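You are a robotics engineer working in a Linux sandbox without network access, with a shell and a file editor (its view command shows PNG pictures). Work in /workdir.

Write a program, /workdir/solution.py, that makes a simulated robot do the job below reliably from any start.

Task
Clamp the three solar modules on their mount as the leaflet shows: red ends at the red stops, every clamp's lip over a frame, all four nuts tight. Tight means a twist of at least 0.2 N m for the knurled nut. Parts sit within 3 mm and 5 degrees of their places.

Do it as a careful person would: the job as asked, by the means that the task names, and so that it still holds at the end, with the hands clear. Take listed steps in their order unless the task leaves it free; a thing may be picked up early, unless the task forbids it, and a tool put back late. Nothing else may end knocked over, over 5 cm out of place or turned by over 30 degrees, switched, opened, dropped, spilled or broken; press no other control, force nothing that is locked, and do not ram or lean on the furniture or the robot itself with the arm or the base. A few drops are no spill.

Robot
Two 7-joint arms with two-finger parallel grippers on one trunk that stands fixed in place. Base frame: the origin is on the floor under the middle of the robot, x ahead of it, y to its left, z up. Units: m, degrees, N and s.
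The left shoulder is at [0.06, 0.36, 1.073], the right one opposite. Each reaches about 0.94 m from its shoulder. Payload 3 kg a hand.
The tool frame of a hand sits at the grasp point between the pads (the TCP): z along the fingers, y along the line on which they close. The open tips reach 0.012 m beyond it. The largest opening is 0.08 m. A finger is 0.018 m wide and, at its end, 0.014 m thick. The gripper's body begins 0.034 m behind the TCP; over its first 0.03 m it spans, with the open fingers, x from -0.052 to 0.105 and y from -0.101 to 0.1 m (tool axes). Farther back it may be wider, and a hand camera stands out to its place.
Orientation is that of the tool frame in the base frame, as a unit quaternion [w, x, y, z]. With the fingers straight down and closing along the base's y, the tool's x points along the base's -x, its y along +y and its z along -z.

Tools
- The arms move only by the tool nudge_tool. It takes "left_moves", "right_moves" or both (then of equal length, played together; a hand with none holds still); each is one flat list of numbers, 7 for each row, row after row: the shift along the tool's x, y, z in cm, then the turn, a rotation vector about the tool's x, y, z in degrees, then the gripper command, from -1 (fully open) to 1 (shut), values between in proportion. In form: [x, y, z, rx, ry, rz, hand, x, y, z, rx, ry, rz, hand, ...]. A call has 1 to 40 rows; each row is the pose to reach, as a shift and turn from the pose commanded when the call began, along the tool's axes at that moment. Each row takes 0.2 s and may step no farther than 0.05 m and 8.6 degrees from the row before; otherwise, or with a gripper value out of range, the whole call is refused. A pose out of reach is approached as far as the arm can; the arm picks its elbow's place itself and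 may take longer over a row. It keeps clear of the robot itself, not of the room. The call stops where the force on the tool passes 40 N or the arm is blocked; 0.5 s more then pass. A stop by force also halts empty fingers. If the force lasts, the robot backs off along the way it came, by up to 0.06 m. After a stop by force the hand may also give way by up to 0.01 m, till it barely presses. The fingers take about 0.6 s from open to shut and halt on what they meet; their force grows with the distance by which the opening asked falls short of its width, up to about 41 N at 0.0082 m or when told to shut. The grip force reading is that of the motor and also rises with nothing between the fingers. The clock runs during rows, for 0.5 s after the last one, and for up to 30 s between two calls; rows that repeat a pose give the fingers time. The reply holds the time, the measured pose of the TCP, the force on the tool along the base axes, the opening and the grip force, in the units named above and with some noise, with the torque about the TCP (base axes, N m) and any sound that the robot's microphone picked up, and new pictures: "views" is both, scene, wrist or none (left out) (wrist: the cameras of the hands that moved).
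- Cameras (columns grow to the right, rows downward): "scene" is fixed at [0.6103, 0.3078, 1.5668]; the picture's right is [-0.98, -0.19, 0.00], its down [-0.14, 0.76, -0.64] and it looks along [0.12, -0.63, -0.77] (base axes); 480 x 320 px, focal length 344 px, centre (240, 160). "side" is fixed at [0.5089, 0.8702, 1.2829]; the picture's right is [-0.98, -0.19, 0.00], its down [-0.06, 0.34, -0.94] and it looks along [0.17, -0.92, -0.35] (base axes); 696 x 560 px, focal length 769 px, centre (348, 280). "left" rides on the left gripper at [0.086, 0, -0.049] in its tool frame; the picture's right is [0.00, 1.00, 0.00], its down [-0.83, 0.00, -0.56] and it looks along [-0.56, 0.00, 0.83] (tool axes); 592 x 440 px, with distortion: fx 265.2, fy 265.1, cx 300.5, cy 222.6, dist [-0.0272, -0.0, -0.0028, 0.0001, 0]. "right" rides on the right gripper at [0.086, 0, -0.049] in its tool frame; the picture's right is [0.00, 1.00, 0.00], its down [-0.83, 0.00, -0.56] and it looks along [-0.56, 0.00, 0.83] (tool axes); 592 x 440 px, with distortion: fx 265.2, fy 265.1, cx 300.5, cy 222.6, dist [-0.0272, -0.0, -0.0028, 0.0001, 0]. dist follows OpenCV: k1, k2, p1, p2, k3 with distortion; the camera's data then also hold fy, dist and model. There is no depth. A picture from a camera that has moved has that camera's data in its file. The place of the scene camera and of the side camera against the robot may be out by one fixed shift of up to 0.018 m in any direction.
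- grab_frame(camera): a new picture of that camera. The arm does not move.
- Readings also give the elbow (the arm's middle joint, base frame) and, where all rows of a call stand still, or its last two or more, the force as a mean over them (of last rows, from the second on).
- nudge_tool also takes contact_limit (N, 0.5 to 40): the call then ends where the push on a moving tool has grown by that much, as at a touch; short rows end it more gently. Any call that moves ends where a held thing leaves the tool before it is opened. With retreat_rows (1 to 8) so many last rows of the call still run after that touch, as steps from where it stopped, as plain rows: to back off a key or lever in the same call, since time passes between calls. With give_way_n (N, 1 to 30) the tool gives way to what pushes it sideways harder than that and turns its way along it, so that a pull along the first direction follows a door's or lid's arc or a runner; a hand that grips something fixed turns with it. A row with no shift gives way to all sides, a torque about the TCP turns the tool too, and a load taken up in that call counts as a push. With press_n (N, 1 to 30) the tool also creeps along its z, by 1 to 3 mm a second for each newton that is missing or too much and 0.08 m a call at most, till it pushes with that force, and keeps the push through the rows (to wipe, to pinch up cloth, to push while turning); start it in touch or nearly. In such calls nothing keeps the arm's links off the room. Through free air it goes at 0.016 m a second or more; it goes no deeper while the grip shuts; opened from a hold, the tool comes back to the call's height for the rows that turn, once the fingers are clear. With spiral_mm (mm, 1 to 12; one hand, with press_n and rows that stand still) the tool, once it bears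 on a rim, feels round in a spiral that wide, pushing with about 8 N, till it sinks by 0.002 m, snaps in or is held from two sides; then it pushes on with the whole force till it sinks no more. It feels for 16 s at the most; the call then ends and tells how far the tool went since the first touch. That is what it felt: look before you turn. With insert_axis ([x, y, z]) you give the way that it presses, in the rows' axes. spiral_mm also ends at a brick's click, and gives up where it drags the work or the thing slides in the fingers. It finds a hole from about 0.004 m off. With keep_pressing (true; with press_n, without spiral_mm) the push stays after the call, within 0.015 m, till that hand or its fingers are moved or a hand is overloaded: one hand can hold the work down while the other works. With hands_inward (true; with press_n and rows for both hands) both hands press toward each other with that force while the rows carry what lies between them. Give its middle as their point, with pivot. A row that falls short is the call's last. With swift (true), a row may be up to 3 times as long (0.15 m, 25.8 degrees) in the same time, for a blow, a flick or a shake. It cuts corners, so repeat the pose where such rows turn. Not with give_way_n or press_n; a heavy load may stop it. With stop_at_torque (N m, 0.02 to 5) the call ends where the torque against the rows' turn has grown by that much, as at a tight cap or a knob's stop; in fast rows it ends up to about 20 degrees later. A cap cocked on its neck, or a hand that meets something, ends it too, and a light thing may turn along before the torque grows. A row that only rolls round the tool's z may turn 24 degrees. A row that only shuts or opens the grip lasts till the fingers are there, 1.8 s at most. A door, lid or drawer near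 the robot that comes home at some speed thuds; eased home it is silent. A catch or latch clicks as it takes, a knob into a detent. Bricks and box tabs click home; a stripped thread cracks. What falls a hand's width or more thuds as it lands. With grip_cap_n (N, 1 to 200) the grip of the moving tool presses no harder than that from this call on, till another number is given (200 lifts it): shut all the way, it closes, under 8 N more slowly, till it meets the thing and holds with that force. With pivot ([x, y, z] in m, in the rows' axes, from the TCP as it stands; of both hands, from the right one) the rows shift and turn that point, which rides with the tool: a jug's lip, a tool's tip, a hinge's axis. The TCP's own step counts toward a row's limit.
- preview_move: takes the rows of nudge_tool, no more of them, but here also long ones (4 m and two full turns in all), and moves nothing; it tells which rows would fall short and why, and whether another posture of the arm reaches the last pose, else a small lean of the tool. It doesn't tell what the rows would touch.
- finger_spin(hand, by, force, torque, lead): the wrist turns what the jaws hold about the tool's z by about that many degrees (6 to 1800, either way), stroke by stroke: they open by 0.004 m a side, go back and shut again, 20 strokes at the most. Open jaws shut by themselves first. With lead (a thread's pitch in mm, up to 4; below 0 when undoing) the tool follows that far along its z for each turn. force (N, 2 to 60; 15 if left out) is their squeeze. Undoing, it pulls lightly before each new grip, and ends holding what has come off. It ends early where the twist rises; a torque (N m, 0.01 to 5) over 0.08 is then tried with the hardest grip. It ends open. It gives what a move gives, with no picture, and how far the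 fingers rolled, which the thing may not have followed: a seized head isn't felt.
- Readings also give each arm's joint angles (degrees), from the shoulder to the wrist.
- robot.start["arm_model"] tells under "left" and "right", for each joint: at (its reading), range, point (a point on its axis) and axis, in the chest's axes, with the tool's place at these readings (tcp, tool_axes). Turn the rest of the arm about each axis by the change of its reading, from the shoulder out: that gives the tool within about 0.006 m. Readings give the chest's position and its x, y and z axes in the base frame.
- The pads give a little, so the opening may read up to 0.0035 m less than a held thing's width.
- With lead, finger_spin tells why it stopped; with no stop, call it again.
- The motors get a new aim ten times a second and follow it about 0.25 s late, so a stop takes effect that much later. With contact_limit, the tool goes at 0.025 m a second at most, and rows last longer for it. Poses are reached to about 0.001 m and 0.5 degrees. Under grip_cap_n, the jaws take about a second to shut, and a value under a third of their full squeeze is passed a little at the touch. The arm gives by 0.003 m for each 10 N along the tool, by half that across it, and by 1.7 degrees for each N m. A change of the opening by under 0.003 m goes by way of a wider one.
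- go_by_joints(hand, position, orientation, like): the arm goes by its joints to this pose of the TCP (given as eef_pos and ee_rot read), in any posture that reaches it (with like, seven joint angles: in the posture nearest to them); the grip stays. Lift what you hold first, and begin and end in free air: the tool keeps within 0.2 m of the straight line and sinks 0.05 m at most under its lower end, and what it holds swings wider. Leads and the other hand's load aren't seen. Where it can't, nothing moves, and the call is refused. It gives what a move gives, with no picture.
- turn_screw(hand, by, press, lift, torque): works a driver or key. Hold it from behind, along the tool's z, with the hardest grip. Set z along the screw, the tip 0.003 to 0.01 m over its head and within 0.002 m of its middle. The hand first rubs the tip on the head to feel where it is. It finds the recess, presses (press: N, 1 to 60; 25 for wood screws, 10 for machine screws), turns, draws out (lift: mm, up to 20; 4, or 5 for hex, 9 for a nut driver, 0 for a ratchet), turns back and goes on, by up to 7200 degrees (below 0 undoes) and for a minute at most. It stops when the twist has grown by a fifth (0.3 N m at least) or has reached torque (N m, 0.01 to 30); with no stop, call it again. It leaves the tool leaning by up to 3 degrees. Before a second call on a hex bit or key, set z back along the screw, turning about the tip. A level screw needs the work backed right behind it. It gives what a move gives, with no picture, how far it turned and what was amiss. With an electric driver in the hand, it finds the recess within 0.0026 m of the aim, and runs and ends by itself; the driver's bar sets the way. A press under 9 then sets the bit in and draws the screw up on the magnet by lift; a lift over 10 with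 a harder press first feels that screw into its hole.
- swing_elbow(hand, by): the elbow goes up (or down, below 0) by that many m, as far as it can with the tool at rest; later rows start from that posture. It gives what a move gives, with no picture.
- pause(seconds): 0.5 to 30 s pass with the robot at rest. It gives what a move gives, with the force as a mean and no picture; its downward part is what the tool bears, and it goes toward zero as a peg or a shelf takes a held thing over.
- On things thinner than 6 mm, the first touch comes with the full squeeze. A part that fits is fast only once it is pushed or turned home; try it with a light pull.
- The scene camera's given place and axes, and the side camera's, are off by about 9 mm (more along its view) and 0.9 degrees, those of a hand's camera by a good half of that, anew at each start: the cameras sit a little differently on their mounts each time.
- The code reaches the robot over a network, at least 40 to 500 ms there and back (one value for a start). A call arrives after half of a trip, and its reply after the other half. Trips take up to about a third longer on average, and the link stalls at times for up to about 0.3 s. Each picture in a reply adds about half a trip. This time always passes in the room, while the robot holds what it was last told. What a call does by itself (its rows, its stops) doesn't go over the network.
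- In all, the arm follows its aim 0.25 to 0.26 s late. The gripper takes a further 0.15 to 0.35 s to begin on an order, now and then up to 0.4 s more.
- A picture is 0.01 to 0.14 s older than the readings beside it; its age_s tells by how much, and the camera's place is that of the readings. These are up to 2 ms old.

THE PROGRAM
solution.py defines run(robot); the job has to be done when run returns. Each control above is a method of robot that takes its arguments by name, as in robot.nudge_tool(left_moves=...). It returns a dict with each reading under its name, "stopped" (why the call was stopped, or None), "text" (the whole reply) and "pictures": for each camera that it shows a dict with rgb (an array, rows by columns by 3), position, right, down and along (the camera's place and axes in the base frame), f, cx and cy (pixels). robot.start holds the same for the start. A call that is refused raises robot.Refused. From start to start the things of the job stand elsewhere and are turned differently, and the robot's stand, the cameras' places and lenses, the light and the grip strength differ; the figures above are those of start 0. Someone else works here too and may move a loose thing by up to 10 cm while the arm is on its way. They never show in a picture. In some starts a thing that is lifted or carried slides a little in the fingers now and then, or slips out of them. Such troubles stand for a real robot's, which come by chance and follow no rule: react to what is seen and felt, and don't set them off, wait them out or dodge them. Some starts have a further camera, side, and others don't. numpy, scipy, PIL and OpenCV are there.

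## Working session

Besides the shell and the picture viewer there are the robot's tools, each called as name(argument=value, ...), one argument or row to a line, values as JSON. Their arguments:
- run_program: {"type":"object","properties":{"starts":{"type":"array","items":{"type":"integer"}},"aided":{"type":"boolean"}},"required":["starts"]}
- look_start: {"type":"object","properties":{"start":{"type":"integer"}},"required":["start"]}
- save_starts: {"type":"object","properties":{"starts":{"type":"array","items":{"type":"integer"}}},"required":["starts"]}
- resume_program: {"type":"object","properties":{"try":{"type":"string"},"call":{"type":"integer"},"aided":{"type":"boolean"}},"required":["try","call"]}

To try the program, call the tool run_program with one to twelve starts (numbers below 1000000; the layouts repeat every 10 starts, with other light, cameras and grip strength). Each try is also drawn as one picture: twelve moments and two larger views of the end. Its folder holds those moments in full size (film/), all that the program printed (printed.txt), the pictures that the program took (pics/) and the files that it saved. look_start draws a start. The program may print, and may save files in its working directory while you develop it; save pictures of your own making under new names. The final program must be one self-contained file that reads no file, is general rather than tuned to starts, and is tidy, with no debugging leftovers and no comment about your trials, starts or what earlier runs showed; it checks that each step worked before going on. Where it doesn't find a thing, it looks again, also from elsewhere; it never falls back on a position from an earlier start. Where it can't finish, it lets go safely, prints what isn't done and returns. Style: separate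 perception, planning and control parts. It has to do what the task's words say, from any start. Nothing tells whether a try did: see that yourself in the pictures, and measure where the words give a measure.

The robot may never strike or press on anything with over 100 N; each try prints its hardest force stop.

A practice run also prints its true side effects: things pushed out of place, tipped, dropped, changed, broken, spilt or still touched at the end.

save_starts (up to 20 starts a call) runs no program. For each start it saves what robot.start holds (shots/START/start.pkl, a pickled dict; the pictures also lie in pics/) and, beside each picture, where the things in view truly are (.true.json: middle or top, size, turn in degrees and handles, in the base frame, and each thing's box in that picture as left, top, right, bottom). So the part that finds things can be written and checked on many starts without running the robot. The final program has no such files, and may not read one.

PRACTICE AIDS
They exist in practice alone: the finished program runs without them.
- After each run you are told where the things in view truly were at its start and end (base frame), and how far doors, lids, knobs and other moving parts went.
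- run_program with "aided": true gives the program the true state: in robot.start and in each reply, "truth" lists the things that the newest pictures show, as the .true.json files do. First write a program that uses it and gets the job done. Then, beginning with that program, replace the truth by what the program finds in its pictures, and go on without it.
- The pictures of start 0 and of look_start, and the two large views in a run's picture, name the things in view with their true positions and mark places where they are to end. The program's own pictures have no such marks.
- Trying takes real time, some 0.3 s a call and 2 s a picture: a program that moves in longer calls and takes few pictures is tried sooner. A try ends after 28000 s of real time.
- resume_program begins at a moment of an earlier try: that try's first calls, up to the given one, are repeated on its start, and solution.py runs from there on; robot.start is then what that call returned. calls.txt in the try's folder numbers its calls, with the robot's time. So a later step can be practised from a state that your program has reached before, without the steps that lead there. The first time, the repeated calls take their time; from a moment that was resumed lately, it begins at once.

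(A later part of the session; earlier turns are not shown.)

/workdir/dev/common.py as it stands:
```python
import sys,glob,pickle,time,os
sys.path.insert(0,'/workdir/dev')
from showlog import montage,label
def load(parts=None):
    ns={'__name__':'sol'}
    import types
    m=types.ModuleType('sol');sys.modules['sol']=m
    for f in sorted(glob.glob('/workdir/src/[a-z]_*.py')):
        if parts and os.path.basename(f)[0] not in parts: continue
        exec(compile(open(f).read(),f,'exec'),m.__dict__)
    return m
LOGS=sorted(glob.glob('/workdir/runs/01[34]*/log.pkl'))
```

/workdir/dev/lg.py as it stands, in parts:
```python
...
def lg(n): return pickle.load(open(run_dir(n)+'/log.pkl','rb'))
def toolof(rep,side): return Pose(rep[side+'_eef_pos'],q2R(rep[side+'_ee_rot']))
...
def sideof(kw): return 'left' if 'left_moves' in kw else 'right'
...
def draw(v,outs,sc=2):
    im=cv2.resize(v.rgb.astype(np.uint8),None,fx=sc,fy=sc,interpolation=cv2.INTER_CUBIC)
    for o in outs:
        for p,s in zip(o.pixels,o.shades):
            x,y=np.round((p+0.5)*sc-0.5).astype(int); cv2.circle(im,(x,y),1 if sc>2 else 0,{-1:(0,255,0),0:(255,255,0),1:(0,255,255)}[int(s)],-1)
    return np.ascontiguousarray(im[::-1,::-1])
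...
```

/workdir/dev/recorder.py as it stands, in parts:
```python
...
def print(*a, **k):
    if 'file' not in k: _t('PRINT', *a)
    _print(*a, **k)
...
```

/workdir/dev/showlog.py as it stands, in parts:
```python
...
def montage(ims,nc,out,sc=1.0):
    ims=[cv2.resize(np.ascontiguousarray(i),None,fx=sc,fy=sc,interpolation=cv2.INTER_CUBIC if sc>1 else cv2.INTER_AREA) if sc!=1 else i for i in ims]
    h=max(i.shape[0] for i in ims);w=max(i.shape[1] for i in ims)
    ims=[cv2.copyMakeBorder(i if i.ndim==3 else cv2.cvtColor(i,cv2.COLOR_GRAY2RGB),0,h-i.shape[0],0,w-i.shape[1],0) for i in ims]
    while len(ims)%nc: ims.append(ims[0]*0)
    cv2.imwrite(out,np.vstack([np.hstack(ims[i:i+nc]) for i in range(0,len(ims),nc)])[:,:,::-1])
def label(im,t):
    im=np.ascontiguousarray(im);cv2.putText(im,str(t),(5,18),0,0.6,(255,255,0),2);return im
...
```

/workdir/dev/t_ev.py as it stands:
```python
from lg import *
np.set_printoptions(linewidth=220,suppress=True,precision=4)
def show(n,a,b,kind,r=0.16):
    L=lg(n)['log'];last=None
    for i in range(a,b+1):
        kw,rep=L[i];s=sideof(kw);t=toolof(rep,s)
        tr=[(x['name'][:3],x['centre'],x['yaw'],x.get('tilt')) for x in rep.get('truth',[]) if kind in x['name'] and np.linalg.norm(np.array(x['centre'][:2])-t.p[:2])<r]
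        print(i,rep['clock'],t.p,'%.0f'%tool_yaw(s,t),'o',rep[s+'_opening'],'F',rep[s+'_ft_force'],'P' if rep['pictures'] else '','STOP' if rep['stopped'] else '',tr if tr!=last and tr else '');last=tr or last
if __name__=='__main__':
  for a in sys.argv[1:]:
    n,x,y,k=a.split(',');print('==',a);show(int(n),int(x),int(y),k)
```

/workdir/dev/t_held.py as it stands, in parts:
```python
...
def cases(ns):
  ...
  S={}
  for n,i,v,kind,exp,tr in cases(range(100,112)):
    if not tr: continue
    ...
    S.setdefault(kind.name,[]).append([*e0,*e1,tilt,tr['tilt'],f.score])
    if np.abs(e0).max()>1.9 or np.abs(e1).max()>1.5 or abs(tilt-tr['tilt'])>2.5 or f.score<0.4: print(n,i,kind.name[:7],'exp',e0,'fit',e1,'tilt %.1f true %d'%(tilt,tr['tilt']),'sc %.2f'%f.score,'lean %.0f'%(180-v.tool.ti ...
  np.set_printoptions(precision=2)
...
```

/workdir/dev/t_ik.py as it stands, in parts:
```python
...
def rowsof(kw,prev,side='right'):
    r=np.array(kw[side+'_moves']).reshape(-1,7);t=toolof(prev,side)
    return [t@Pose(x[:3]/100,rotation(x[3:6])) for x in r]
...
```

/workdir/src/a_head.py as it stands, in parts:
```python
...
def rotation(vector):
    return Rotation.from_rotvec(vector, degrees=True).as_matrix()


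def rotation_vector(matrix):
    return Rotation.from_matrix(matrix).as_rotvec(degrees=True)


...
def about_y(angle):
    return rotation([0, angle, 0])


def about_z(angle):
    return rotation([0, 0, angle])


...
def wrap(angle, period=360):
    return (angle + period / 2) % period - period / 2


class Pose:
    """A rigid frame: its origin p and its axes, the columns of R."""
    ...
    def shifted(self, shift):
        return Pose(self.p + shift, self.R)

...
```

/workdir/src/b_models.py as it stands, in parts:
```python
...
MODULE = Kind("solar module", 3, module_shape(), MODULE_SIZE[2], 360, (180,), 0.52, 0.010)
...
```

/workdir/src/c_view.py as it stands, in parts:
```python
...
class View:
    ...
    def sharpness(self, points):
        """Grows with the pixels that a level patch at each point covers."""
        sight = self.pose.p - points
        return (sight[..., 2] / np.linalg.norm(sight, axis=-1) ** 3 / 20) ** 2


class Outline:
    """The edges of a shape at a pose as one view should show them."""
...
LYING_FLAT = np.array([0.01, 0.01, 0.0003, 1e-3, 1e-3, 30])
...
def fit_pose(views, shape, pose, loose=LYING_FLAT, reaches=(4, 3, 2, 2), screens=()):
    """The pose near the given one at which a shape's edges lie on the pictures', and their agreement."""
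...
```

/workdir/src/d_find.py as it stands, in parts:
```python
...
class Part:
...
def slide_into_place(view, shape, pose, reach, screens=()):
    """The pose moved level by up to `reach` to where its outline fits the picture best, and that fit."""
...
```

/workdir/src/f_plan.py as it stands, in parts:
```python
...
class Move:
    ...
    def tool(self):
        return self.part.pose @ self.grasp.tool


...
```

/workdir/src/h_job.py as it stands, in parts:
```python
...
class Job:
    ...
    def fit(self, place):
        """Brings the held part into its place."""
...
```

```bash
cd /workdir/dev && sed -n '5,34p' ../runs/015_start109/trace.txt | grep -v find_parts | cut -c1-220; python t_ev.py 109,29,38,sol 109,59,78,sol | cut -c1-200
```

```text
  22   41.9 next_move solar module 2: right solar module [0.8318, 0.0489, 0.754] yaw -5.8 tilt 0.0 -> tool yaw 14 lean 12 skew 20 off -58 open 80 cost 35 RELAY [0.7701, 0.0462, 0.7542] yaw 24.2 tilt 0.0 (17.5s)
  24   75.7 next_move solar module 2 (again): right solar module [0.8317, 0.0489, 0.7542] yaw -5.8 tilt 0.0 -> tool yaw 14 lean 12 skew 20 off -58 open 80 cost 35 RELAY [0.7701, 0.0462, 0.7542] yaw 24.2 tilt 0.0 (4.0s)
  33   95.3 held_part solar module 0.23 [-0.2, -0.2, 0.4] mm [-0.0, 1.2, -0.2] deg 
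  34   97.4 pick width 0.0574 force 31.0 held [-0.6, 0.0, 0.1] 
  36   99.8 held_part solar module 0.04 [-0.0, -0.1, -0.3] mm [0.0, 0.2, -0.0] deg 
  38  106.8    call {'contact_limit': 6} [0.717, 0.0222, 0.7587] F [-0.1, -0.8, 0.2] o 0.0549 stopped in row 6 (right hand): the force on the tool changed by as much as was asked; the commanded pose now l []
  40  112.1 next_move solar module 2: right mid clamp [0.8675, -0.0315, 0.7552] yaw 166.6 tilt 0.0 -> tool yaw 177 lean 30 skew 10 off 8 open 39 cost 63 RELAY [0.5901, -0.0339, 0.7552] yaw 166.6 tilt 0.0 
  42  120.7 next_move solar module 2 (again): right mid clamp [0.8672, -0.0319, 0.755] yaw 166.7 tilt 0.0 -> tool yaw 177 lean 30 skew 10 off 8 open 39 cost 60 RELAY [0.5901, -0.0339, 0.7552] yaw 166.7 tilt 0.0 
  50  137.6 held_part mid clamp 0.26 [0.7, -0.0, -0.4] mm [0.0, -2.7, -0.1] deg 
  51  139.7 pick width 0.0272 force 31.9 held [-0.4, 0.0, 0.5] 
  53  143.5 held_part mid clamp 0.91 [2.4, -0.0, 1.3] mm [0.4, 0.3, -0.5] deg 
  55  150.2    call {'contact_limit': 6} [0.5816, -0.0316, 0.7638] F [-0.7, -1.4, 0.4] o 0.0272 stopped in row 8 (right hand): the force on the tool changed by as much as was asked; the commanded pose now l []
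  57  155.9 next_move solar module 2: right solar module [0.7701, 0.0462, 0.7542] yaw 24.2 tilt 0.0 -> tool yaw 204 lean 0 skew 0 off -24 open 77 cost 1  
  59  159.8 found_again solar module [0.7701, 0.0462, 0.7542] yaw 24.2 tilt 0.0 -> [0.7756, 0.047, 0.754] yaw 23.1 tilt 0.0 
  59  159.8 found_again mid clamp [0.5901, -0.0339, 0.7552] yaw 166.7 tilt 0.0 -> [0.5932, -0.0338, 0.7553] yaw 167.8 tilt 0.0 
  59  159.8 next_move solar module 2 (again): right solar module [0.7756, 0.047, 0.754] yaw 23.1 tilt 0.0 -> tool yaw 203 lean 0 skew 0 off -34 open 77 cost 2  
  68  175.1 held_part solar module 0.93 [2.8, 0.5, -0.4] mm [-0.2, 0.0, 0.0] deg 
  69  177.2 pick width 0.0547 force 31.9 held [1.0, 0.0, 0.3] 
  72  186.4 held_part solar module 0.62 [1.2, 0.5, -0.3] mm [-0.0, 0.2, 0.0] deg 
  78  193.8    call {'contact_limit': 6} [0.8252, -0.2288, 0.7876] F [0.1, -1.2, -0.2] o 0.0546 stopped in row 7 (right hand): the force on the tool changed by as much as was asked; the commanded pose now l []
  78  195.7 lower_into_seat True off [0.1, 1.0, 0.9] 
  81  200.0 placed_part solar module 0.97 [-2.8, 1.4, 2.8] mm [-0.2, 2.2, -0.3] deg 
  81  200.0 PRINT solar module 2 lies 4 mm and 2 degrees off its place
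  81  200.0 next_move solar module 1: right solar module [0.8023, -0.4615, 0.7543] yaw 19.4 tilt 0.0 -> tool yaw 19 lean 0 skew 0 off -24 open 77 cost 0  
  83  204.2 next_move solar module 1 (again): right solar module [0.8022, -0.4617, 0.7543] yaw 19.3 tilt 0.0 -> tool yaw 19 lean 0 skew 0 off -24 open 77 cost 0  
  89  218.2 held_part solar module 0.85 [0.0, 0.3, -0.2] mm [-0.0, 0.0, 0.0] deg 
  90  220.3 pick width 0.0547 force 32.3 held [-0.1, 0.0, 0.5] 
  92  223.3 held_part solar module 0.84 [0.1, 0.3, -0.2] mm [-0.1, -0.0, 0.0] deg 
  95  227.2    call {'contact_limit': 6} [0.7662, -0.3051, 0.7868] F [0.3, -0.4, -0.4] o 0.0547 stopped in row 6 (right hand): the force on the tool changed by as much as was asked; the commanded pose now l []
== 109,29,38,sol
29 89.9 [0.7734 0.0544 0.7922] 14 o 0.0798 F [0.8, -0.2, 0.8]   [('sol', [0.832, 0.049, 0.747], -96.0, 0)]
30 92.2 [0.773  0.0537 0.7577] 14 o 0.0798 F [-0.3, -0.3, 0.0]   
31 94.5 [0.7732 0.0536 0.7579] 14 o 0.0574 F [-0.5, -0.1, -0.4]   [('sol', [0.837, 0.057, 0.747], -87.0, 0)]
32 95.3 [0.7732 0.0536 0.7579] 14 o 0.0574 F [1.3, 0.2, 0.0] P  
33 97.4 [0.7736 0.0534 0.8352] 14 o 0.0551 F [0.2, 0.1, -1.2]   [('sol', [0.834, 0.064, 0.802], -79.0, 21)]
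34 99.0 [0.7161 0.0227 0.8375] 24 o 0.0551 F [0.2, -0.2, -1.0]   [('sol', [0.774, 0.043, 0.805], -68.0, 21)]
35 99.8 [0.7162 0.0226 0.8373] 24 o 0.0551 F [0.7, -0.5, -1.0] P  [('sol', [0.774, 0.043, 0.804], -68.0, 21)]
36 106.8 [0.7161 0.0231 0.7657] 24 o 0.0549 F [0.3, 1.1, -1.7]   [('sol', [0.778, 0.048, 0.751], -68.0, 3)]
37 108.6 [0.717  0.0222 0.7587] 24 o 0.0549 F [-0.1, -0.8, 0.2]  STOP [('sol', [0.779, 0.048, 0.748], -67.0, 1)]
38 110.2 [0.717  0.0222 0.7586] 24 o 0.0636 F [0.4, -0.2, 0.3]   [('sol', [0.778, 0.049, 0.747], -67.0, 0)]
== 109,59,78,sol
59 162.5 [0.7432 0.0335 0.8364] 203 o 0.0765 F [-0.5, -0.1, -0.6]   [('sol', [0.778, 0.049, 0.747], -67.0, 0)]
60 165.5 [0.7454 0.0336 0.7907] 203 o 0.0765 F [-0.2, 0.2, 0.6]   
61 166.7 [0.7445 0.0338 0.7909] 203 o 0.0765 F [0.2, 0.0, -0.3]   
62 167.8 [0.7444 0.0338 0.7908] 203 o 0.0765 F [-0.9, 0.6, 0.0]   
63 169.0 [0.7445 0.0338 0.7909] 203 o 0.0765 F [0.1, 0.2, 0.2]   
64 170.2 [0.7445 0.0338 0.7908] 203 o 0.0765 F [-0.1, -0.1, 0.3]   
65 172.6 [0.7435 0.033  0.7565] 203 o 0.0765 F [-0.6, 0.0, 0.2]   
66 174.3 [0.7435 0.0331 0.7565] 203 o 0.0547 F [0.0, 0.2, 0.9]   [('sol', [0.778, 0.048, 0.747], -67.0, 0)]
67 175.1 [0.7435 0.0332 0.7565] 203 o 0.0547 F [-1.5, -0.1, 0.8] P  
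68 177.2 [0.7434 0.0333 0.8355] 203 o 0.0547 F [-0.6, 0.5, -1.0]   [('sol', [0.778, 0.048, 0.826], -67.0, 0)]
69 183.3 [ 0.8073 -0.1715  0.8369] 45 o 0.0547 F [-0.2, 0.1, -0.4]   [('sol', [0.78, -0.199, 0.827], 135.0, 0)]
70 185.7 [ 0.8252 -0.2298  0.8363] 0 o 0.0547 F [-1.0, -0.7, -1.3]   [('sol', [0.787, -0.23, 0.827], 90.0, 0)]
71 186.4 [ 0.8253 -0.2297  0.8368] -0 o 0.0547 F [-0.2, 0.2, -1.3] P  [('sol', [0.787, -0.229, 0.828], 90.0, 0)]
72 189.1 [ 0.8252 -0.2306  0.7972] 0 o 0.0547 F [0.0, 1.0, -0.7]   [('sol', [0.787, -0.231, 0.788], 90.0, 0)]
73 190.3 [ 0.8246 -0.2295  0.798 ] 0 o 0.0547 F [-0.2, 0.4, -1.1]   [('sol', [0.787, -0.229, 0.788], 90.0, 0)]
74 191.4 [ 0.8248 -0.2296  0.7976] 0 o 0.0547 F [0.3, 0.0, -1.3]   [('sol', [0.787, -0.229, 0.788], 90.0, 1)]
75 192.6 [ 0.8259 -0.2302  0.7979] 0 o 0.0547 F [0.1, -0.2, -0.1]   [('sol', [0.788, -0.23, 0.788], 90.0, 0)]
76 193.8 [ 0.8251 -0.2302  0.7976] 0 o 0.0547 F [0.2, -0.1, -2.4]   [('sol', [0.787, -0.23, 0.788], 90.0, 1)]
77 195.7 [ 0.8252 -0.2288  0.7876] -0 o 0.0546 F [0.1, -1.2, -0.2]  STOP [('sol', [0.787, -0.229, 0.78], 90.0, 2)]
78 197.3 [ 0.8253 -0.2288  0.7876] -0 o 0.0615 F [0.6, -0.3, -0.4]   
```

```bash
cd /workdir/dev && cat > t_mid.py <<'E'
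from lg import *
for n in sys.argv[1:]:
    X=lg(n);L=X['log'];m=X['world'][0]
    for dy in (-0.0375,0.0375):
        H=[]
        for i,(kw,rep) in enumerate(L):
            s=sideof(kw)
            c=[x for x in rep.get('truth',[]) if x['name']=='mid clamp' and np.linalg.norm(np.array(x['centre'])-m-[0,dy,0.01])<0.003]
            nut=[x for x in rep.get('truth',[]) if 'nut' in x['name'] and np.linalg.norm(np.array(x['centre'])-m-[0,dy,0.026])<0.002]
            if c:
                y=wrap(c[0]['yaw']-90,180)
                if not H or H[-1][1]!=y: H.append((i,y,nut[0]['yaw'] if nut else None))
                if nut: last=nut[0]['yaw']
        print(n,dy,'grip %.0f'%max(r['right_finger_force'] for _,r in L),' '.join('%d:%+.0f(%s)'%h for h in H),'end nut',last)
E
python t_mid.py 100 101 102 103 104 105 106 ../runs/015_start110 111 2>&1 | cut -c1-220
```

```text
100 -0.0375 grip 40 146:+0(None) 245:-1(-133.0) end nut -138.0
100 0.0375 grip 40 167:+0(None) 284:-1(-82.0) end nut -82.0
101 -0.0375 grip 29 162:+0(None) 296:-1(-108.0) 319:-2(-113.0) 349:-3(-118.0) end nut -120.0
101 0.0375 grip 29 185:-1(None) 395:-2(55.0) 412:-3(50.0) 436:-4(45.0) end nut 40.0
102 -0.0375 grip 34 102:+0(None) 233:-1(66.0) 249:-2(62.0) end nut 58.0
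102 0.0375 grip 34 121:+0(None) 352:-1(175.0) 367:-2(171.0) 383:-3(167.0) end nut 167.0
103 -0.0375 grip 43 150:+0(None) 314:-1(105.0) end nut 95.0
103 0.0375 grip 43 183:+0(None) 350:-1(43.0) end nut -22.0
104 -0.0375 grip 24 135:+0(None) 324:-1(-162.0) 341:-2(-166.0) 365:-3(-171.0) end nut -174.0
104 0.0375 grip 24 157:+0(None) 210:+1(None) 427:+0(-124.0) 438:-1(-175.0) 462:-2(-180.0) 490:-3(177.0) end nut 176.0
105 -0.0375 grip 33 181:+0(None) 317:-1(-168.0) 334:-2(-174.0) 357:-3(-178.0) end nut 178.0
105 0.0375 grip 33 221:+0(None) 222:-1(None) 427:-2(-20.0) 446:-3(-24.0) 471:-4(-28.0) end nut -30.0
106 -0.0375 grip 30 161:+0(None) 272:-1(-91.0) 284:-2(-96.0) 303:-3(-100.0) 323:-4(-104.0) end nut -106.0
106 0.0375 grip 30 184:+0(None) 377:-1(174.0) end nut 170.0
../runs/015_start110 -0.0375 grip 23 121:+1(None) 218:+0(-60.0) 234:-1(-108.0) 255:-2(-113.0) 285:-3(-118.0) end nut -118.0
../runs/015_start110 0.0375 grip 23 143:+0(None) 325:-1(-76.0) 339:-2(-98.0) 364:-3(-102.0) 389:-4(-105.0) end nut -106.0
111 -0.0375 grip 26 153:+0(None) 310:-1(-95.0) 332:-2(-100.0) 356:-3(-104.0) end nut -107.0
111 0.0375 grip 26 175:+0(None) 414:-1(72.0) 430:-2(64.0) 451:-3(60.0) 480:-4(56.0) end nut 55.0
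```

```bash
cd /workdir/dev && cat > t_noise.py <<'E'
from t_ik import *
np.set_printoptions(precision=2)
E=[];D=[];I=[]
for n in (100,101,102,104,105,106,111):
    L=lg(n)['log']
    for i in range(1,len(L)):
        kw,rep=L[i]
        if 'right_moves' not in kw or rep['stopped'] or 'press_n' in kw or 'stop_at_torque' in kw or np.linalg.norm(rep['right_ft_force'])>3: E.append(np.full(6,np.nan));D.append(np.full(6,np.nan));I.append(0);continue
        g=rowsof(kw,L[i-1][1])[-1];t=toolof(rep,'right');p=toolof(L[i-1][1],'right')
        E.append(np.r_[(t.p-g.p)*1000,rotation_vector(t.R@g.R.T)]);D.append(np.r_[(g.p-p.p)*1000,rotation_vector(g.R@p.R.T)]);I.append('contact_limit' in kw)
E=np.array(E);D=np.array(D);d=np.linalg.norm(D[:,:3],axis=1)
for lo,hi in ((0,0.01),(0.01,0.8),(0.8,1.5),(1.5,3),(3,20),(20,60),(60,1000)):
    m=(d>=lo)&(d<hi)&(np.abs(D[:,5])<2 if hi<100 else True);print(lo,hi,m.sum(),'sd',np.nanstd(E[m],0),'mean',np.nanmean(E[m],0))
m=(d[1:]>0.01)&(d[:-1]>0.01)&(d[1:]<60)
print('autocorr',[np.corrcoef(E[1:][m][:,k],E[:-1][m][:,k])[0,1].round(2) for k in range(6)])
m=(d>0.01)&(d<3)
print('err vs step slope',[np.polyfit(D[m][:,k],E[m][:,k],1)[0].round(2) for k in range(6)])
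E
python t_noise.py
```

```text
0 0.01 765 sd [0.14 0.18 0.28 0.06 0.07 0.12] mean [ 0.   -0.01 -0.04 -0.    0.01 -0.02]
0.01 0.8 340 sd [0.46 0.43 0.45 0.2  0.22 0.19] mean [-0.02  0.02  0.04  0.01 -0.01  0.01]
0.8 1.5 290 sd [0.45 0.51 0.46 0.19 0.21 0.2 ] mean [-0.01 -0.01 -0.06 -0.01  0.01 -0.01]
1.5 3 69 sd [0.52 0.56 0.53 0.2  0.2  0.18] mean [ 0.16 -0.06  0.07  0.    0.03  0.01]
3 20 86 sd [0.69 0.63 0.9  0.17 0.17 0.18] mean [ 0.18  0.19  0.22 -0.01  0.    0.05]
20 60 303 sd [0.7  0.71 0.95 0.16 0.16 0.18] mean [-0.06 -0.05 -0.15 -0.01 -0.   -0.01]
60 1000 437 sd [1.11 0.96 1.18 0.15 0.15 0.17] mean [-0.05  0.    0.05  0.01 -0.01 -0.01]
autocorr [np.float64(-0.2), np.float64(-0.21), np.float64(-0.23), np.float64(-0.35), np.float64(-0.35), np.float64(-0.35)]
err vs step slope [np.float64(0.17), np.float64(0.22), np.float64(0.22), np.float64(0.16), np.float64(0.06), np.float64(-0.0)]
```

```bash
cd /workdir/dev && cat > t_noise2.py <<'E'
from t_ik import *
np.set_printoptions(precision=1,suppress=True)
L=lg(105)['log'];cmd=toolof(L[0][1],'right')
for i in range(1,66):
    kw,rep=L[i]
    if 'right_moves' not in kw: continue
    r=np.array(kw['right_moves']).reshape(-1,7)[-1];cmd=cmd@Pose(r[:3]/100,rotation(r[3:6]));t=toolof(rep,'right')
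    if rep['stopped']: cmd=t
    if i<12 or 21<i<33 or i>52: print(i,'step %.1f'%(np.linalg.norm(r[:3])*10),(t.p-cmd.p)*1000,rotation_vector(t.R@cmd.R.T),'STOP' if rep['stopped'] else '')
E
python t_noise2.py
```

```text
2 step 217.0 [0.5 1.  0.3] [0. 0. 0.] 
3 step 0.0 [0.3 0.9 0.3] [0. 0. 0.] 
4 step 232.4 [ 1.6 -0.2  0.7] [-0.1 -0.2  0.2] 
5 step 0.0 [ 1.5 -0.3  0.6] [-0.1 -0.2  0.2] 
6 step 125.1 [-0.6  0.5  1.1] [-0.   0.1 -0.2] 
7 step 0.0 [-0.6  0.5  1. ] [-0.   0.1 -0.2] 
8 step 223.7 [-0.3 -0.1 -0.3] [ 0.  -0.   0.2] 
9 step 0.0 [-0.3 -0.3 -0.2] [ 0.  -0.   0.1] 
10 step 34.4 [ 0.7 -0.   0.7] [-0.  -0.  -0.1] 
11 step 0.0 [ 0.7 -0.   0.7] [-0.  -0.  -0.1] 
22 step 328.7 [-0.2 -1.7  0.5] [-0.   0.1  0.2] 
23 step 0.0 [-0.1 -1.5  0.7] [-0.   0.1  0.2] 
24 step 4.1 [ 0.6 -1.4  0.8] [-0.1  0.2 -0.1] 
25 step 45.1 [-0.8  0.3 -0.5] [-0.2  0.3 -0.3] 
26 step 2.5 [-0.2  0.  -0.5] [ 0.  -0.  -0.1] 
27 step 0.7 [ 0.3 -0.2 -0.5] [ 0.2 -0.3  0. ] 
28 step 0.6 [-0.2  0.5 -0.6] [ 0.1  0.  -0.2] 
29 step 0.9 [-0.1  0.3 -0.4] [-0.1  0.  -0. ] 
30 step 35.2 [ 0.   0.  -0.1] [ 0.2 -0.1  0.1] 
31 step 0.0 [ 0.   0.  -0.2] [ 0.2 -0.1  0.1] 
32 step 0.0 [ 0.   0.  -0.2] [ 0.2 -0.1  0.1] 
53 step 343.7 [-1.1  0.6 -1.8] [-0.1  0.1 -0. ] 
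54 step 0.0 [-1.1  0.8 -1.7] [-0.1  0.1 -0.1] 
55 step 3.1 [-0.5  0.  -1.6] [-0.3  0.2 -0.2] 
56 step 45.1 [ 0.3 -0.   0.6] [-0.4  0.2 -0.2] 
57 step 2.4 [ 0.4 -0.7 -0.4] [-0.   0.2 -0.3] 
58 step 1.2 [-0.3  0.1 -0.4] [-0.1  0.3  0.1] 
59 step 1.1 [-0.3 -0.3 -0.5] [-0.3 -0.1  0. ] 
60 step 0.5 [ 0.2  0.1 -0.3] [-0.5 -0.1 -0.1] 
61 step 35.2 [ 0.3 -0.   0.3] [-0.1 -0.1 -0.2] 
62 step 0.0 [ 0.4 -0.1  0.3] [-0.1 -0.1 -0.2] 
63 step 0.0 [ 0.4 -0.1  0.3] [-0.1 -0.1 -0.2] 
64 step 79.4 [ 1.   1.8 -0.4] [-0.1 -0.1 -0.2] 
65 step 319.3 [ 1.2 -0.2  0.6] [0.1 0.  0.2] 
```

```bash
cd /workdir && python - <<'E'
import pickle
L=pickle.load(open('runs/015_start105/log.pkl','rb'))['log']
import re
seen=set()
for n in (100,102,104,105,108):
  for kw,r in pickle.load(open('runs/015_start%d/log.pkl'%n,'rb'))['log']:
    s=r.get('stopped')
    k=re.sub(r'[\d.]+','#',s or '')+str(sorted(x for x in kw if 'moves' not in x))
    if k not in seen: seen.add(k); print(k,[x for x in r if not x.startswith(('left_','right_','chest')) and x not in('stopped','clock','truth','pictures','arm_model')])
E
cat > src/e_check.py <<'E'


def in_plain_sight(view, part, screens):
    outline = Outline(view, part.kind.shape, part.pose, screens)
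    return outline.share > 0.7 and view.sharpness(part.pose.p) > 0.05


def best_fit(views, kind, starts, loose, screens=()):
    return Part(kind, *max((fit_pose(views, kind.shape, pose, loose, screens=screens) for pose in starts),
                           key=lambda fit: fit[1]))


def found_again(view, part, screens):
    """A known part as a closer picture shows it, or None where it isn't there."""
    starts = [slide_into_place(view, part.kind.shape, part.pose @ Pose(R=about_z(turn)), reach, screens)[0]
              for reach, turn in ((0.004, 0), (0.012, -2), (0.012, 2))]
    again = best_fit([view], part.kind, starts, LYING_FLAT, screens)
    return again if again.score > part.kind.good_fit - 0.05 else None


IN_FINGERS = np.array([0.003, 0.0005, 0.0015, 0.5, 4, 0.5])


def held_part(view, kind, expected):
    """The part between the fingers, posed in the tool frame; it can slide and turn only along the pads."""
    view = copy.copy(view)
    view.tool = Pose()
    slid = []
    for sag, turn in itertools.product((0, 0.003), (0, -5, 5, -11, 11, -18, 18) if kind is MODULE else (0, -5, 5)):
        start = Pose([0, 0, sag], about_y(turn)) @ expected
        pose, score = slide_into_place(view, kind.shape, start, 0.009)
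        slid.append((score, start.shifted((pose.p - start.p) * [1, 0, 0])))
    starts = [pose for _, pose in sorted(slid, key=lambda start: -start[0])[:4]]
    stayed, moved = (best_fit([view], kind, poses, IN_FINGERS) for poses in ([expected], starts))
    return moved if moved.score > stayed.score + 0.08 else stayed


ON_THE_MOUNT = np.array([0.003, 0.003, 0.002, 3, 3, 6])


def placed_part(views, kind, goal, screens):
    """The part that lies at or near its place on the mount."""
    return Part(kind, *fit_pose(views, kind.shape, goal, ON_THE_MOUNT, (5, 3, 2, 2), screens))
E
cd dev; sed -i 's/for n,i,v,kind,exp,tr in cases(range(100,112))/for n,i,v,kind,exp,tr in cases([glob.glob("..\/runs\/015_start%d"%n)[0] for n in range(100,112)])/; s/print(n,i,kind/print(n[-3:],i,kind/; s/np.abs(e1).max()>1.5/np.abs(e1).max()>2/' t_held.py; time python t_held.py
```

```text
[] []
['views'] ["right joints allow a turn about the tool's z of"]
['contact_limit'] ["right joints allow a turn about the tool's z of"]
stopped in row # (right hand): the force on the tool changed by as much as was asked; the commanded pose now lies on the row's line, as far along as the tool got['contact_limit'] ["right joints allow a turn about the tool's z of", 'stopped in row 7 (right hand)']
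stopped in row # (right hand): it sank and bears again, or is held from two sides; the commanded pose is now the measured one['insert_axis', 'press_n', 'spiral_mm'] ["right joints allow a turn about the tool's z of", 'the right tool went since the first touch', 'stopped in row 2 (right hand)']
['stop_at_torque'] ["right joints allow a turn about the tool's z of"]
stopped in row # (right hand): the torque grew by the amount asked; the commanded pose is now the measured one['stop_at_torque'] ["right joints allow a turn about the tool's z of", 'stopped in row 20 (right hand)']
stopped in row # (right hand): the held thing left the tool; the commanded pose is now the measured one[] ["right joints allow a turn about the tool's z of", 'stopped in row 7 (right hand)']
stopped in row # (left hand): the force on the tool changed by as much as was asked; the commanded pose now lies on the row's line, as far along as the tool got['contact_limit'] ["left joints allow a turn about the tool's z of", 'stopped in row 8 (left hand)']
['insert_axis', 'press_n', 'spiral_mm'] ["right joints allow a turn about the tool's z of", 'the right tool went since the first touch']
stopped in row # (left hand): the held thing left the tool; the commanded pose is now the measured one[] ["left joints allow a turn about the tool's z of", 'stopped in row 7 (left hand)']
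stopped in row # (right hand): the arm was blocked (forearm on something outside); the commanded pose is now the measured one[] ["right joints allow a turn about the tool's z of", 'the right forearm leant on something, up to 61 N', 'stops so far', 'stopped in row 6 (right hand)']
100 32 knurled exp [ 0.4 -0.6  0.6] fit [ 1.  -0.7  0.1] tilt 1.7 true 0 sc 0.33 lean 0
101 59 end cla exp [-2.3  0.1 -3.2] fit [ 1.2  0.1 -1. ] tilt 1.9 true 1 sc 0.52 lean 48
101 62 end cla exp [-3.1  0.3 -3.3] fit [ 0.4  0.3 -1.6] tilt 1.2 true 1 sc 0.90 lean 48
102 290 knurled exp [-0.4 -0.3 -3.6] fit [-0.3 -0.2 -0.2] tilt 0.7 true 0 sc 0.85 lean 0
103 33 knurled exp [0.4 0.2 0.5] fit [-0.   0.3  0.6] tilt 1.4 true 0 sc 0.29 lean 6
103 253 end cla exp [ 2.4 -0.6  0.6] fit [ 0.2 -0.4  0.3] tilt 2.1 true 1 sc 0.51 lean 0
104 81 solar m exp [ 2.6  1.1 -0.5] fit [-3.7  0.9  1.9] tilt 5.6 true 0 sc 0.38 lean 18
104 84 solar m exp [ 3.5  1.1 -0.1] fit [-8.   1.1  0. ] tilt 10.8 true 0 sc 0.38 lean 18
104 242 end cla exp [0.2 0.3 0.4] fit [ 0.3  0.3 -0.2] tilt 0.7 true 0 sc 0.38 lean 0
105 115 solar m exp [-9.7 -0.3 -6.6] fit [-9.3  0.7 -6.7] tilt 0.6 true 0 sc 0.42 lean 36
105 152 solar m exp [-1.  -0.1 -1.2] fit [14.3 -0.2  1.3] tilt 8.2 true 2 sc 0.70 lean 24
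106 50 knurled exp [-0.1  0.2  0.9] fit [ 2.3 -0.   3.7] tilt 5.1 true 0 sc 0.42 lean 0
106 198 end cla exp [0.3 0.1 0.4] fit [0.  0.1 0. ] tilt 0.6 true 0 sc 0.37 lean 0
109 32 solar m exp [ 3.6 12.1 -0.9] fit [ 3.3 11.9 -0.4] tilt 1.1 true 0 sc 0.23 lean 12
109 49 mid cla exp [-3.4 -0.1 -1.5] fit [-1.  -0.1 -0.2] tilt 0.6 true 0 sc 0.85 lean 29
109 52 mid cla exp [-2.4  0.3 -1.5] fit [-0.1  0.3 -0.1] tilt 0.5 true 0 sc 0.91 lean 30
109 67 solar m exp [-2.6 -0.2  0.1] fit [ 0.2  0.3 -0.3] tilt 0.2 true 0 sc 0.93 lean 0
109 71 solar m exp [-3.4 -0.4  0.9] fit [-2.2  0.1  0.6] tilt 0.2 true 0 sc 0.62 lean 0
110 30 knurled exp [0.2 0.2 1. ] fit [3.6 0.4 3.5] tilt 5.9 true 0 sc 0.44 lean 0
110 93 solar m exp [ 0.3 -0.4  0.7] fit [23.  -0.4 14.2] tilt 20.0 true 0 sc 0.91 lean 18
111 38 end cla exp [-3.4  0.2 -2. ] fit [ 0.   0.1 -0.4] tilt 4.0 true 2 sc 0.56 lean 42
111 41 end cla exp [-3.2  0.1 -2.6] fit [ 0.4 -0.1 -0.9] tilt 4.4 true 2 sc 0.78 lean 42
111 279 knurled exp [-0.9  0.1  0.2] fit [-2.   0.2  0.4] tilt 0.3 true 0 sc 0.81 lean 0
knurled nut 88 mean [-0.13 -0.05  0.54 -0.76  0.02  0.82  0.47  0.15  0.84] sd [0.43 0.34 0.69 0.77 0.36 0.64 0.82 0.41 0.12]
solar module 74 mean [-0.18  0.16  0.05  0.25  0.26  0.16  0.84  0.09  0.83] sd [1.44 1.46 0.92 3.52 1.42 1.87 2.79 0.37 0.14]
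mid clamp 42 mean [-0.06  0.07  0.14 -0.19  0.19  0.1   0.45  0.05  0.84] sd [0.81 0.33 0.68 0.51 0.34 0.54 0.21 0.21 0.06]
end clamp 54 mean [-0.29  0.   -0.23 -0.19  0.09 -0.22  0.92  0.31  0.6 ] sd [0.96 0.3  0.87 0.51 0.29 0.46 1.07 0.81 0.1 ]
real	1m46.589s
user	2m31.337s
sys	0m0.841s
```

```bash
cd /workdir/dev && cat > t_held2.py <<'E'
from t_held import *
want={(104,81),(105,152),(110,93),(109,71),(105,115),(106,50)}
ims=[]
for n,i,v,kind,exp,tr in cases([glob.glob("../runs/015_start%d"%n)[0] for n in sorted({w[0] for w in want})]):
    if (int(n[-3:]),i) in want:
        o=Outline(v,kind.shape,v.tool@exp);ims.append(label(draw(v,[o],1),'%s %d share %.2f'%(n[-3:],i,o.share)))
montage(ims,3,'../view/a.png',1)
E
python t_held2.py
```

```text
(no output)
```

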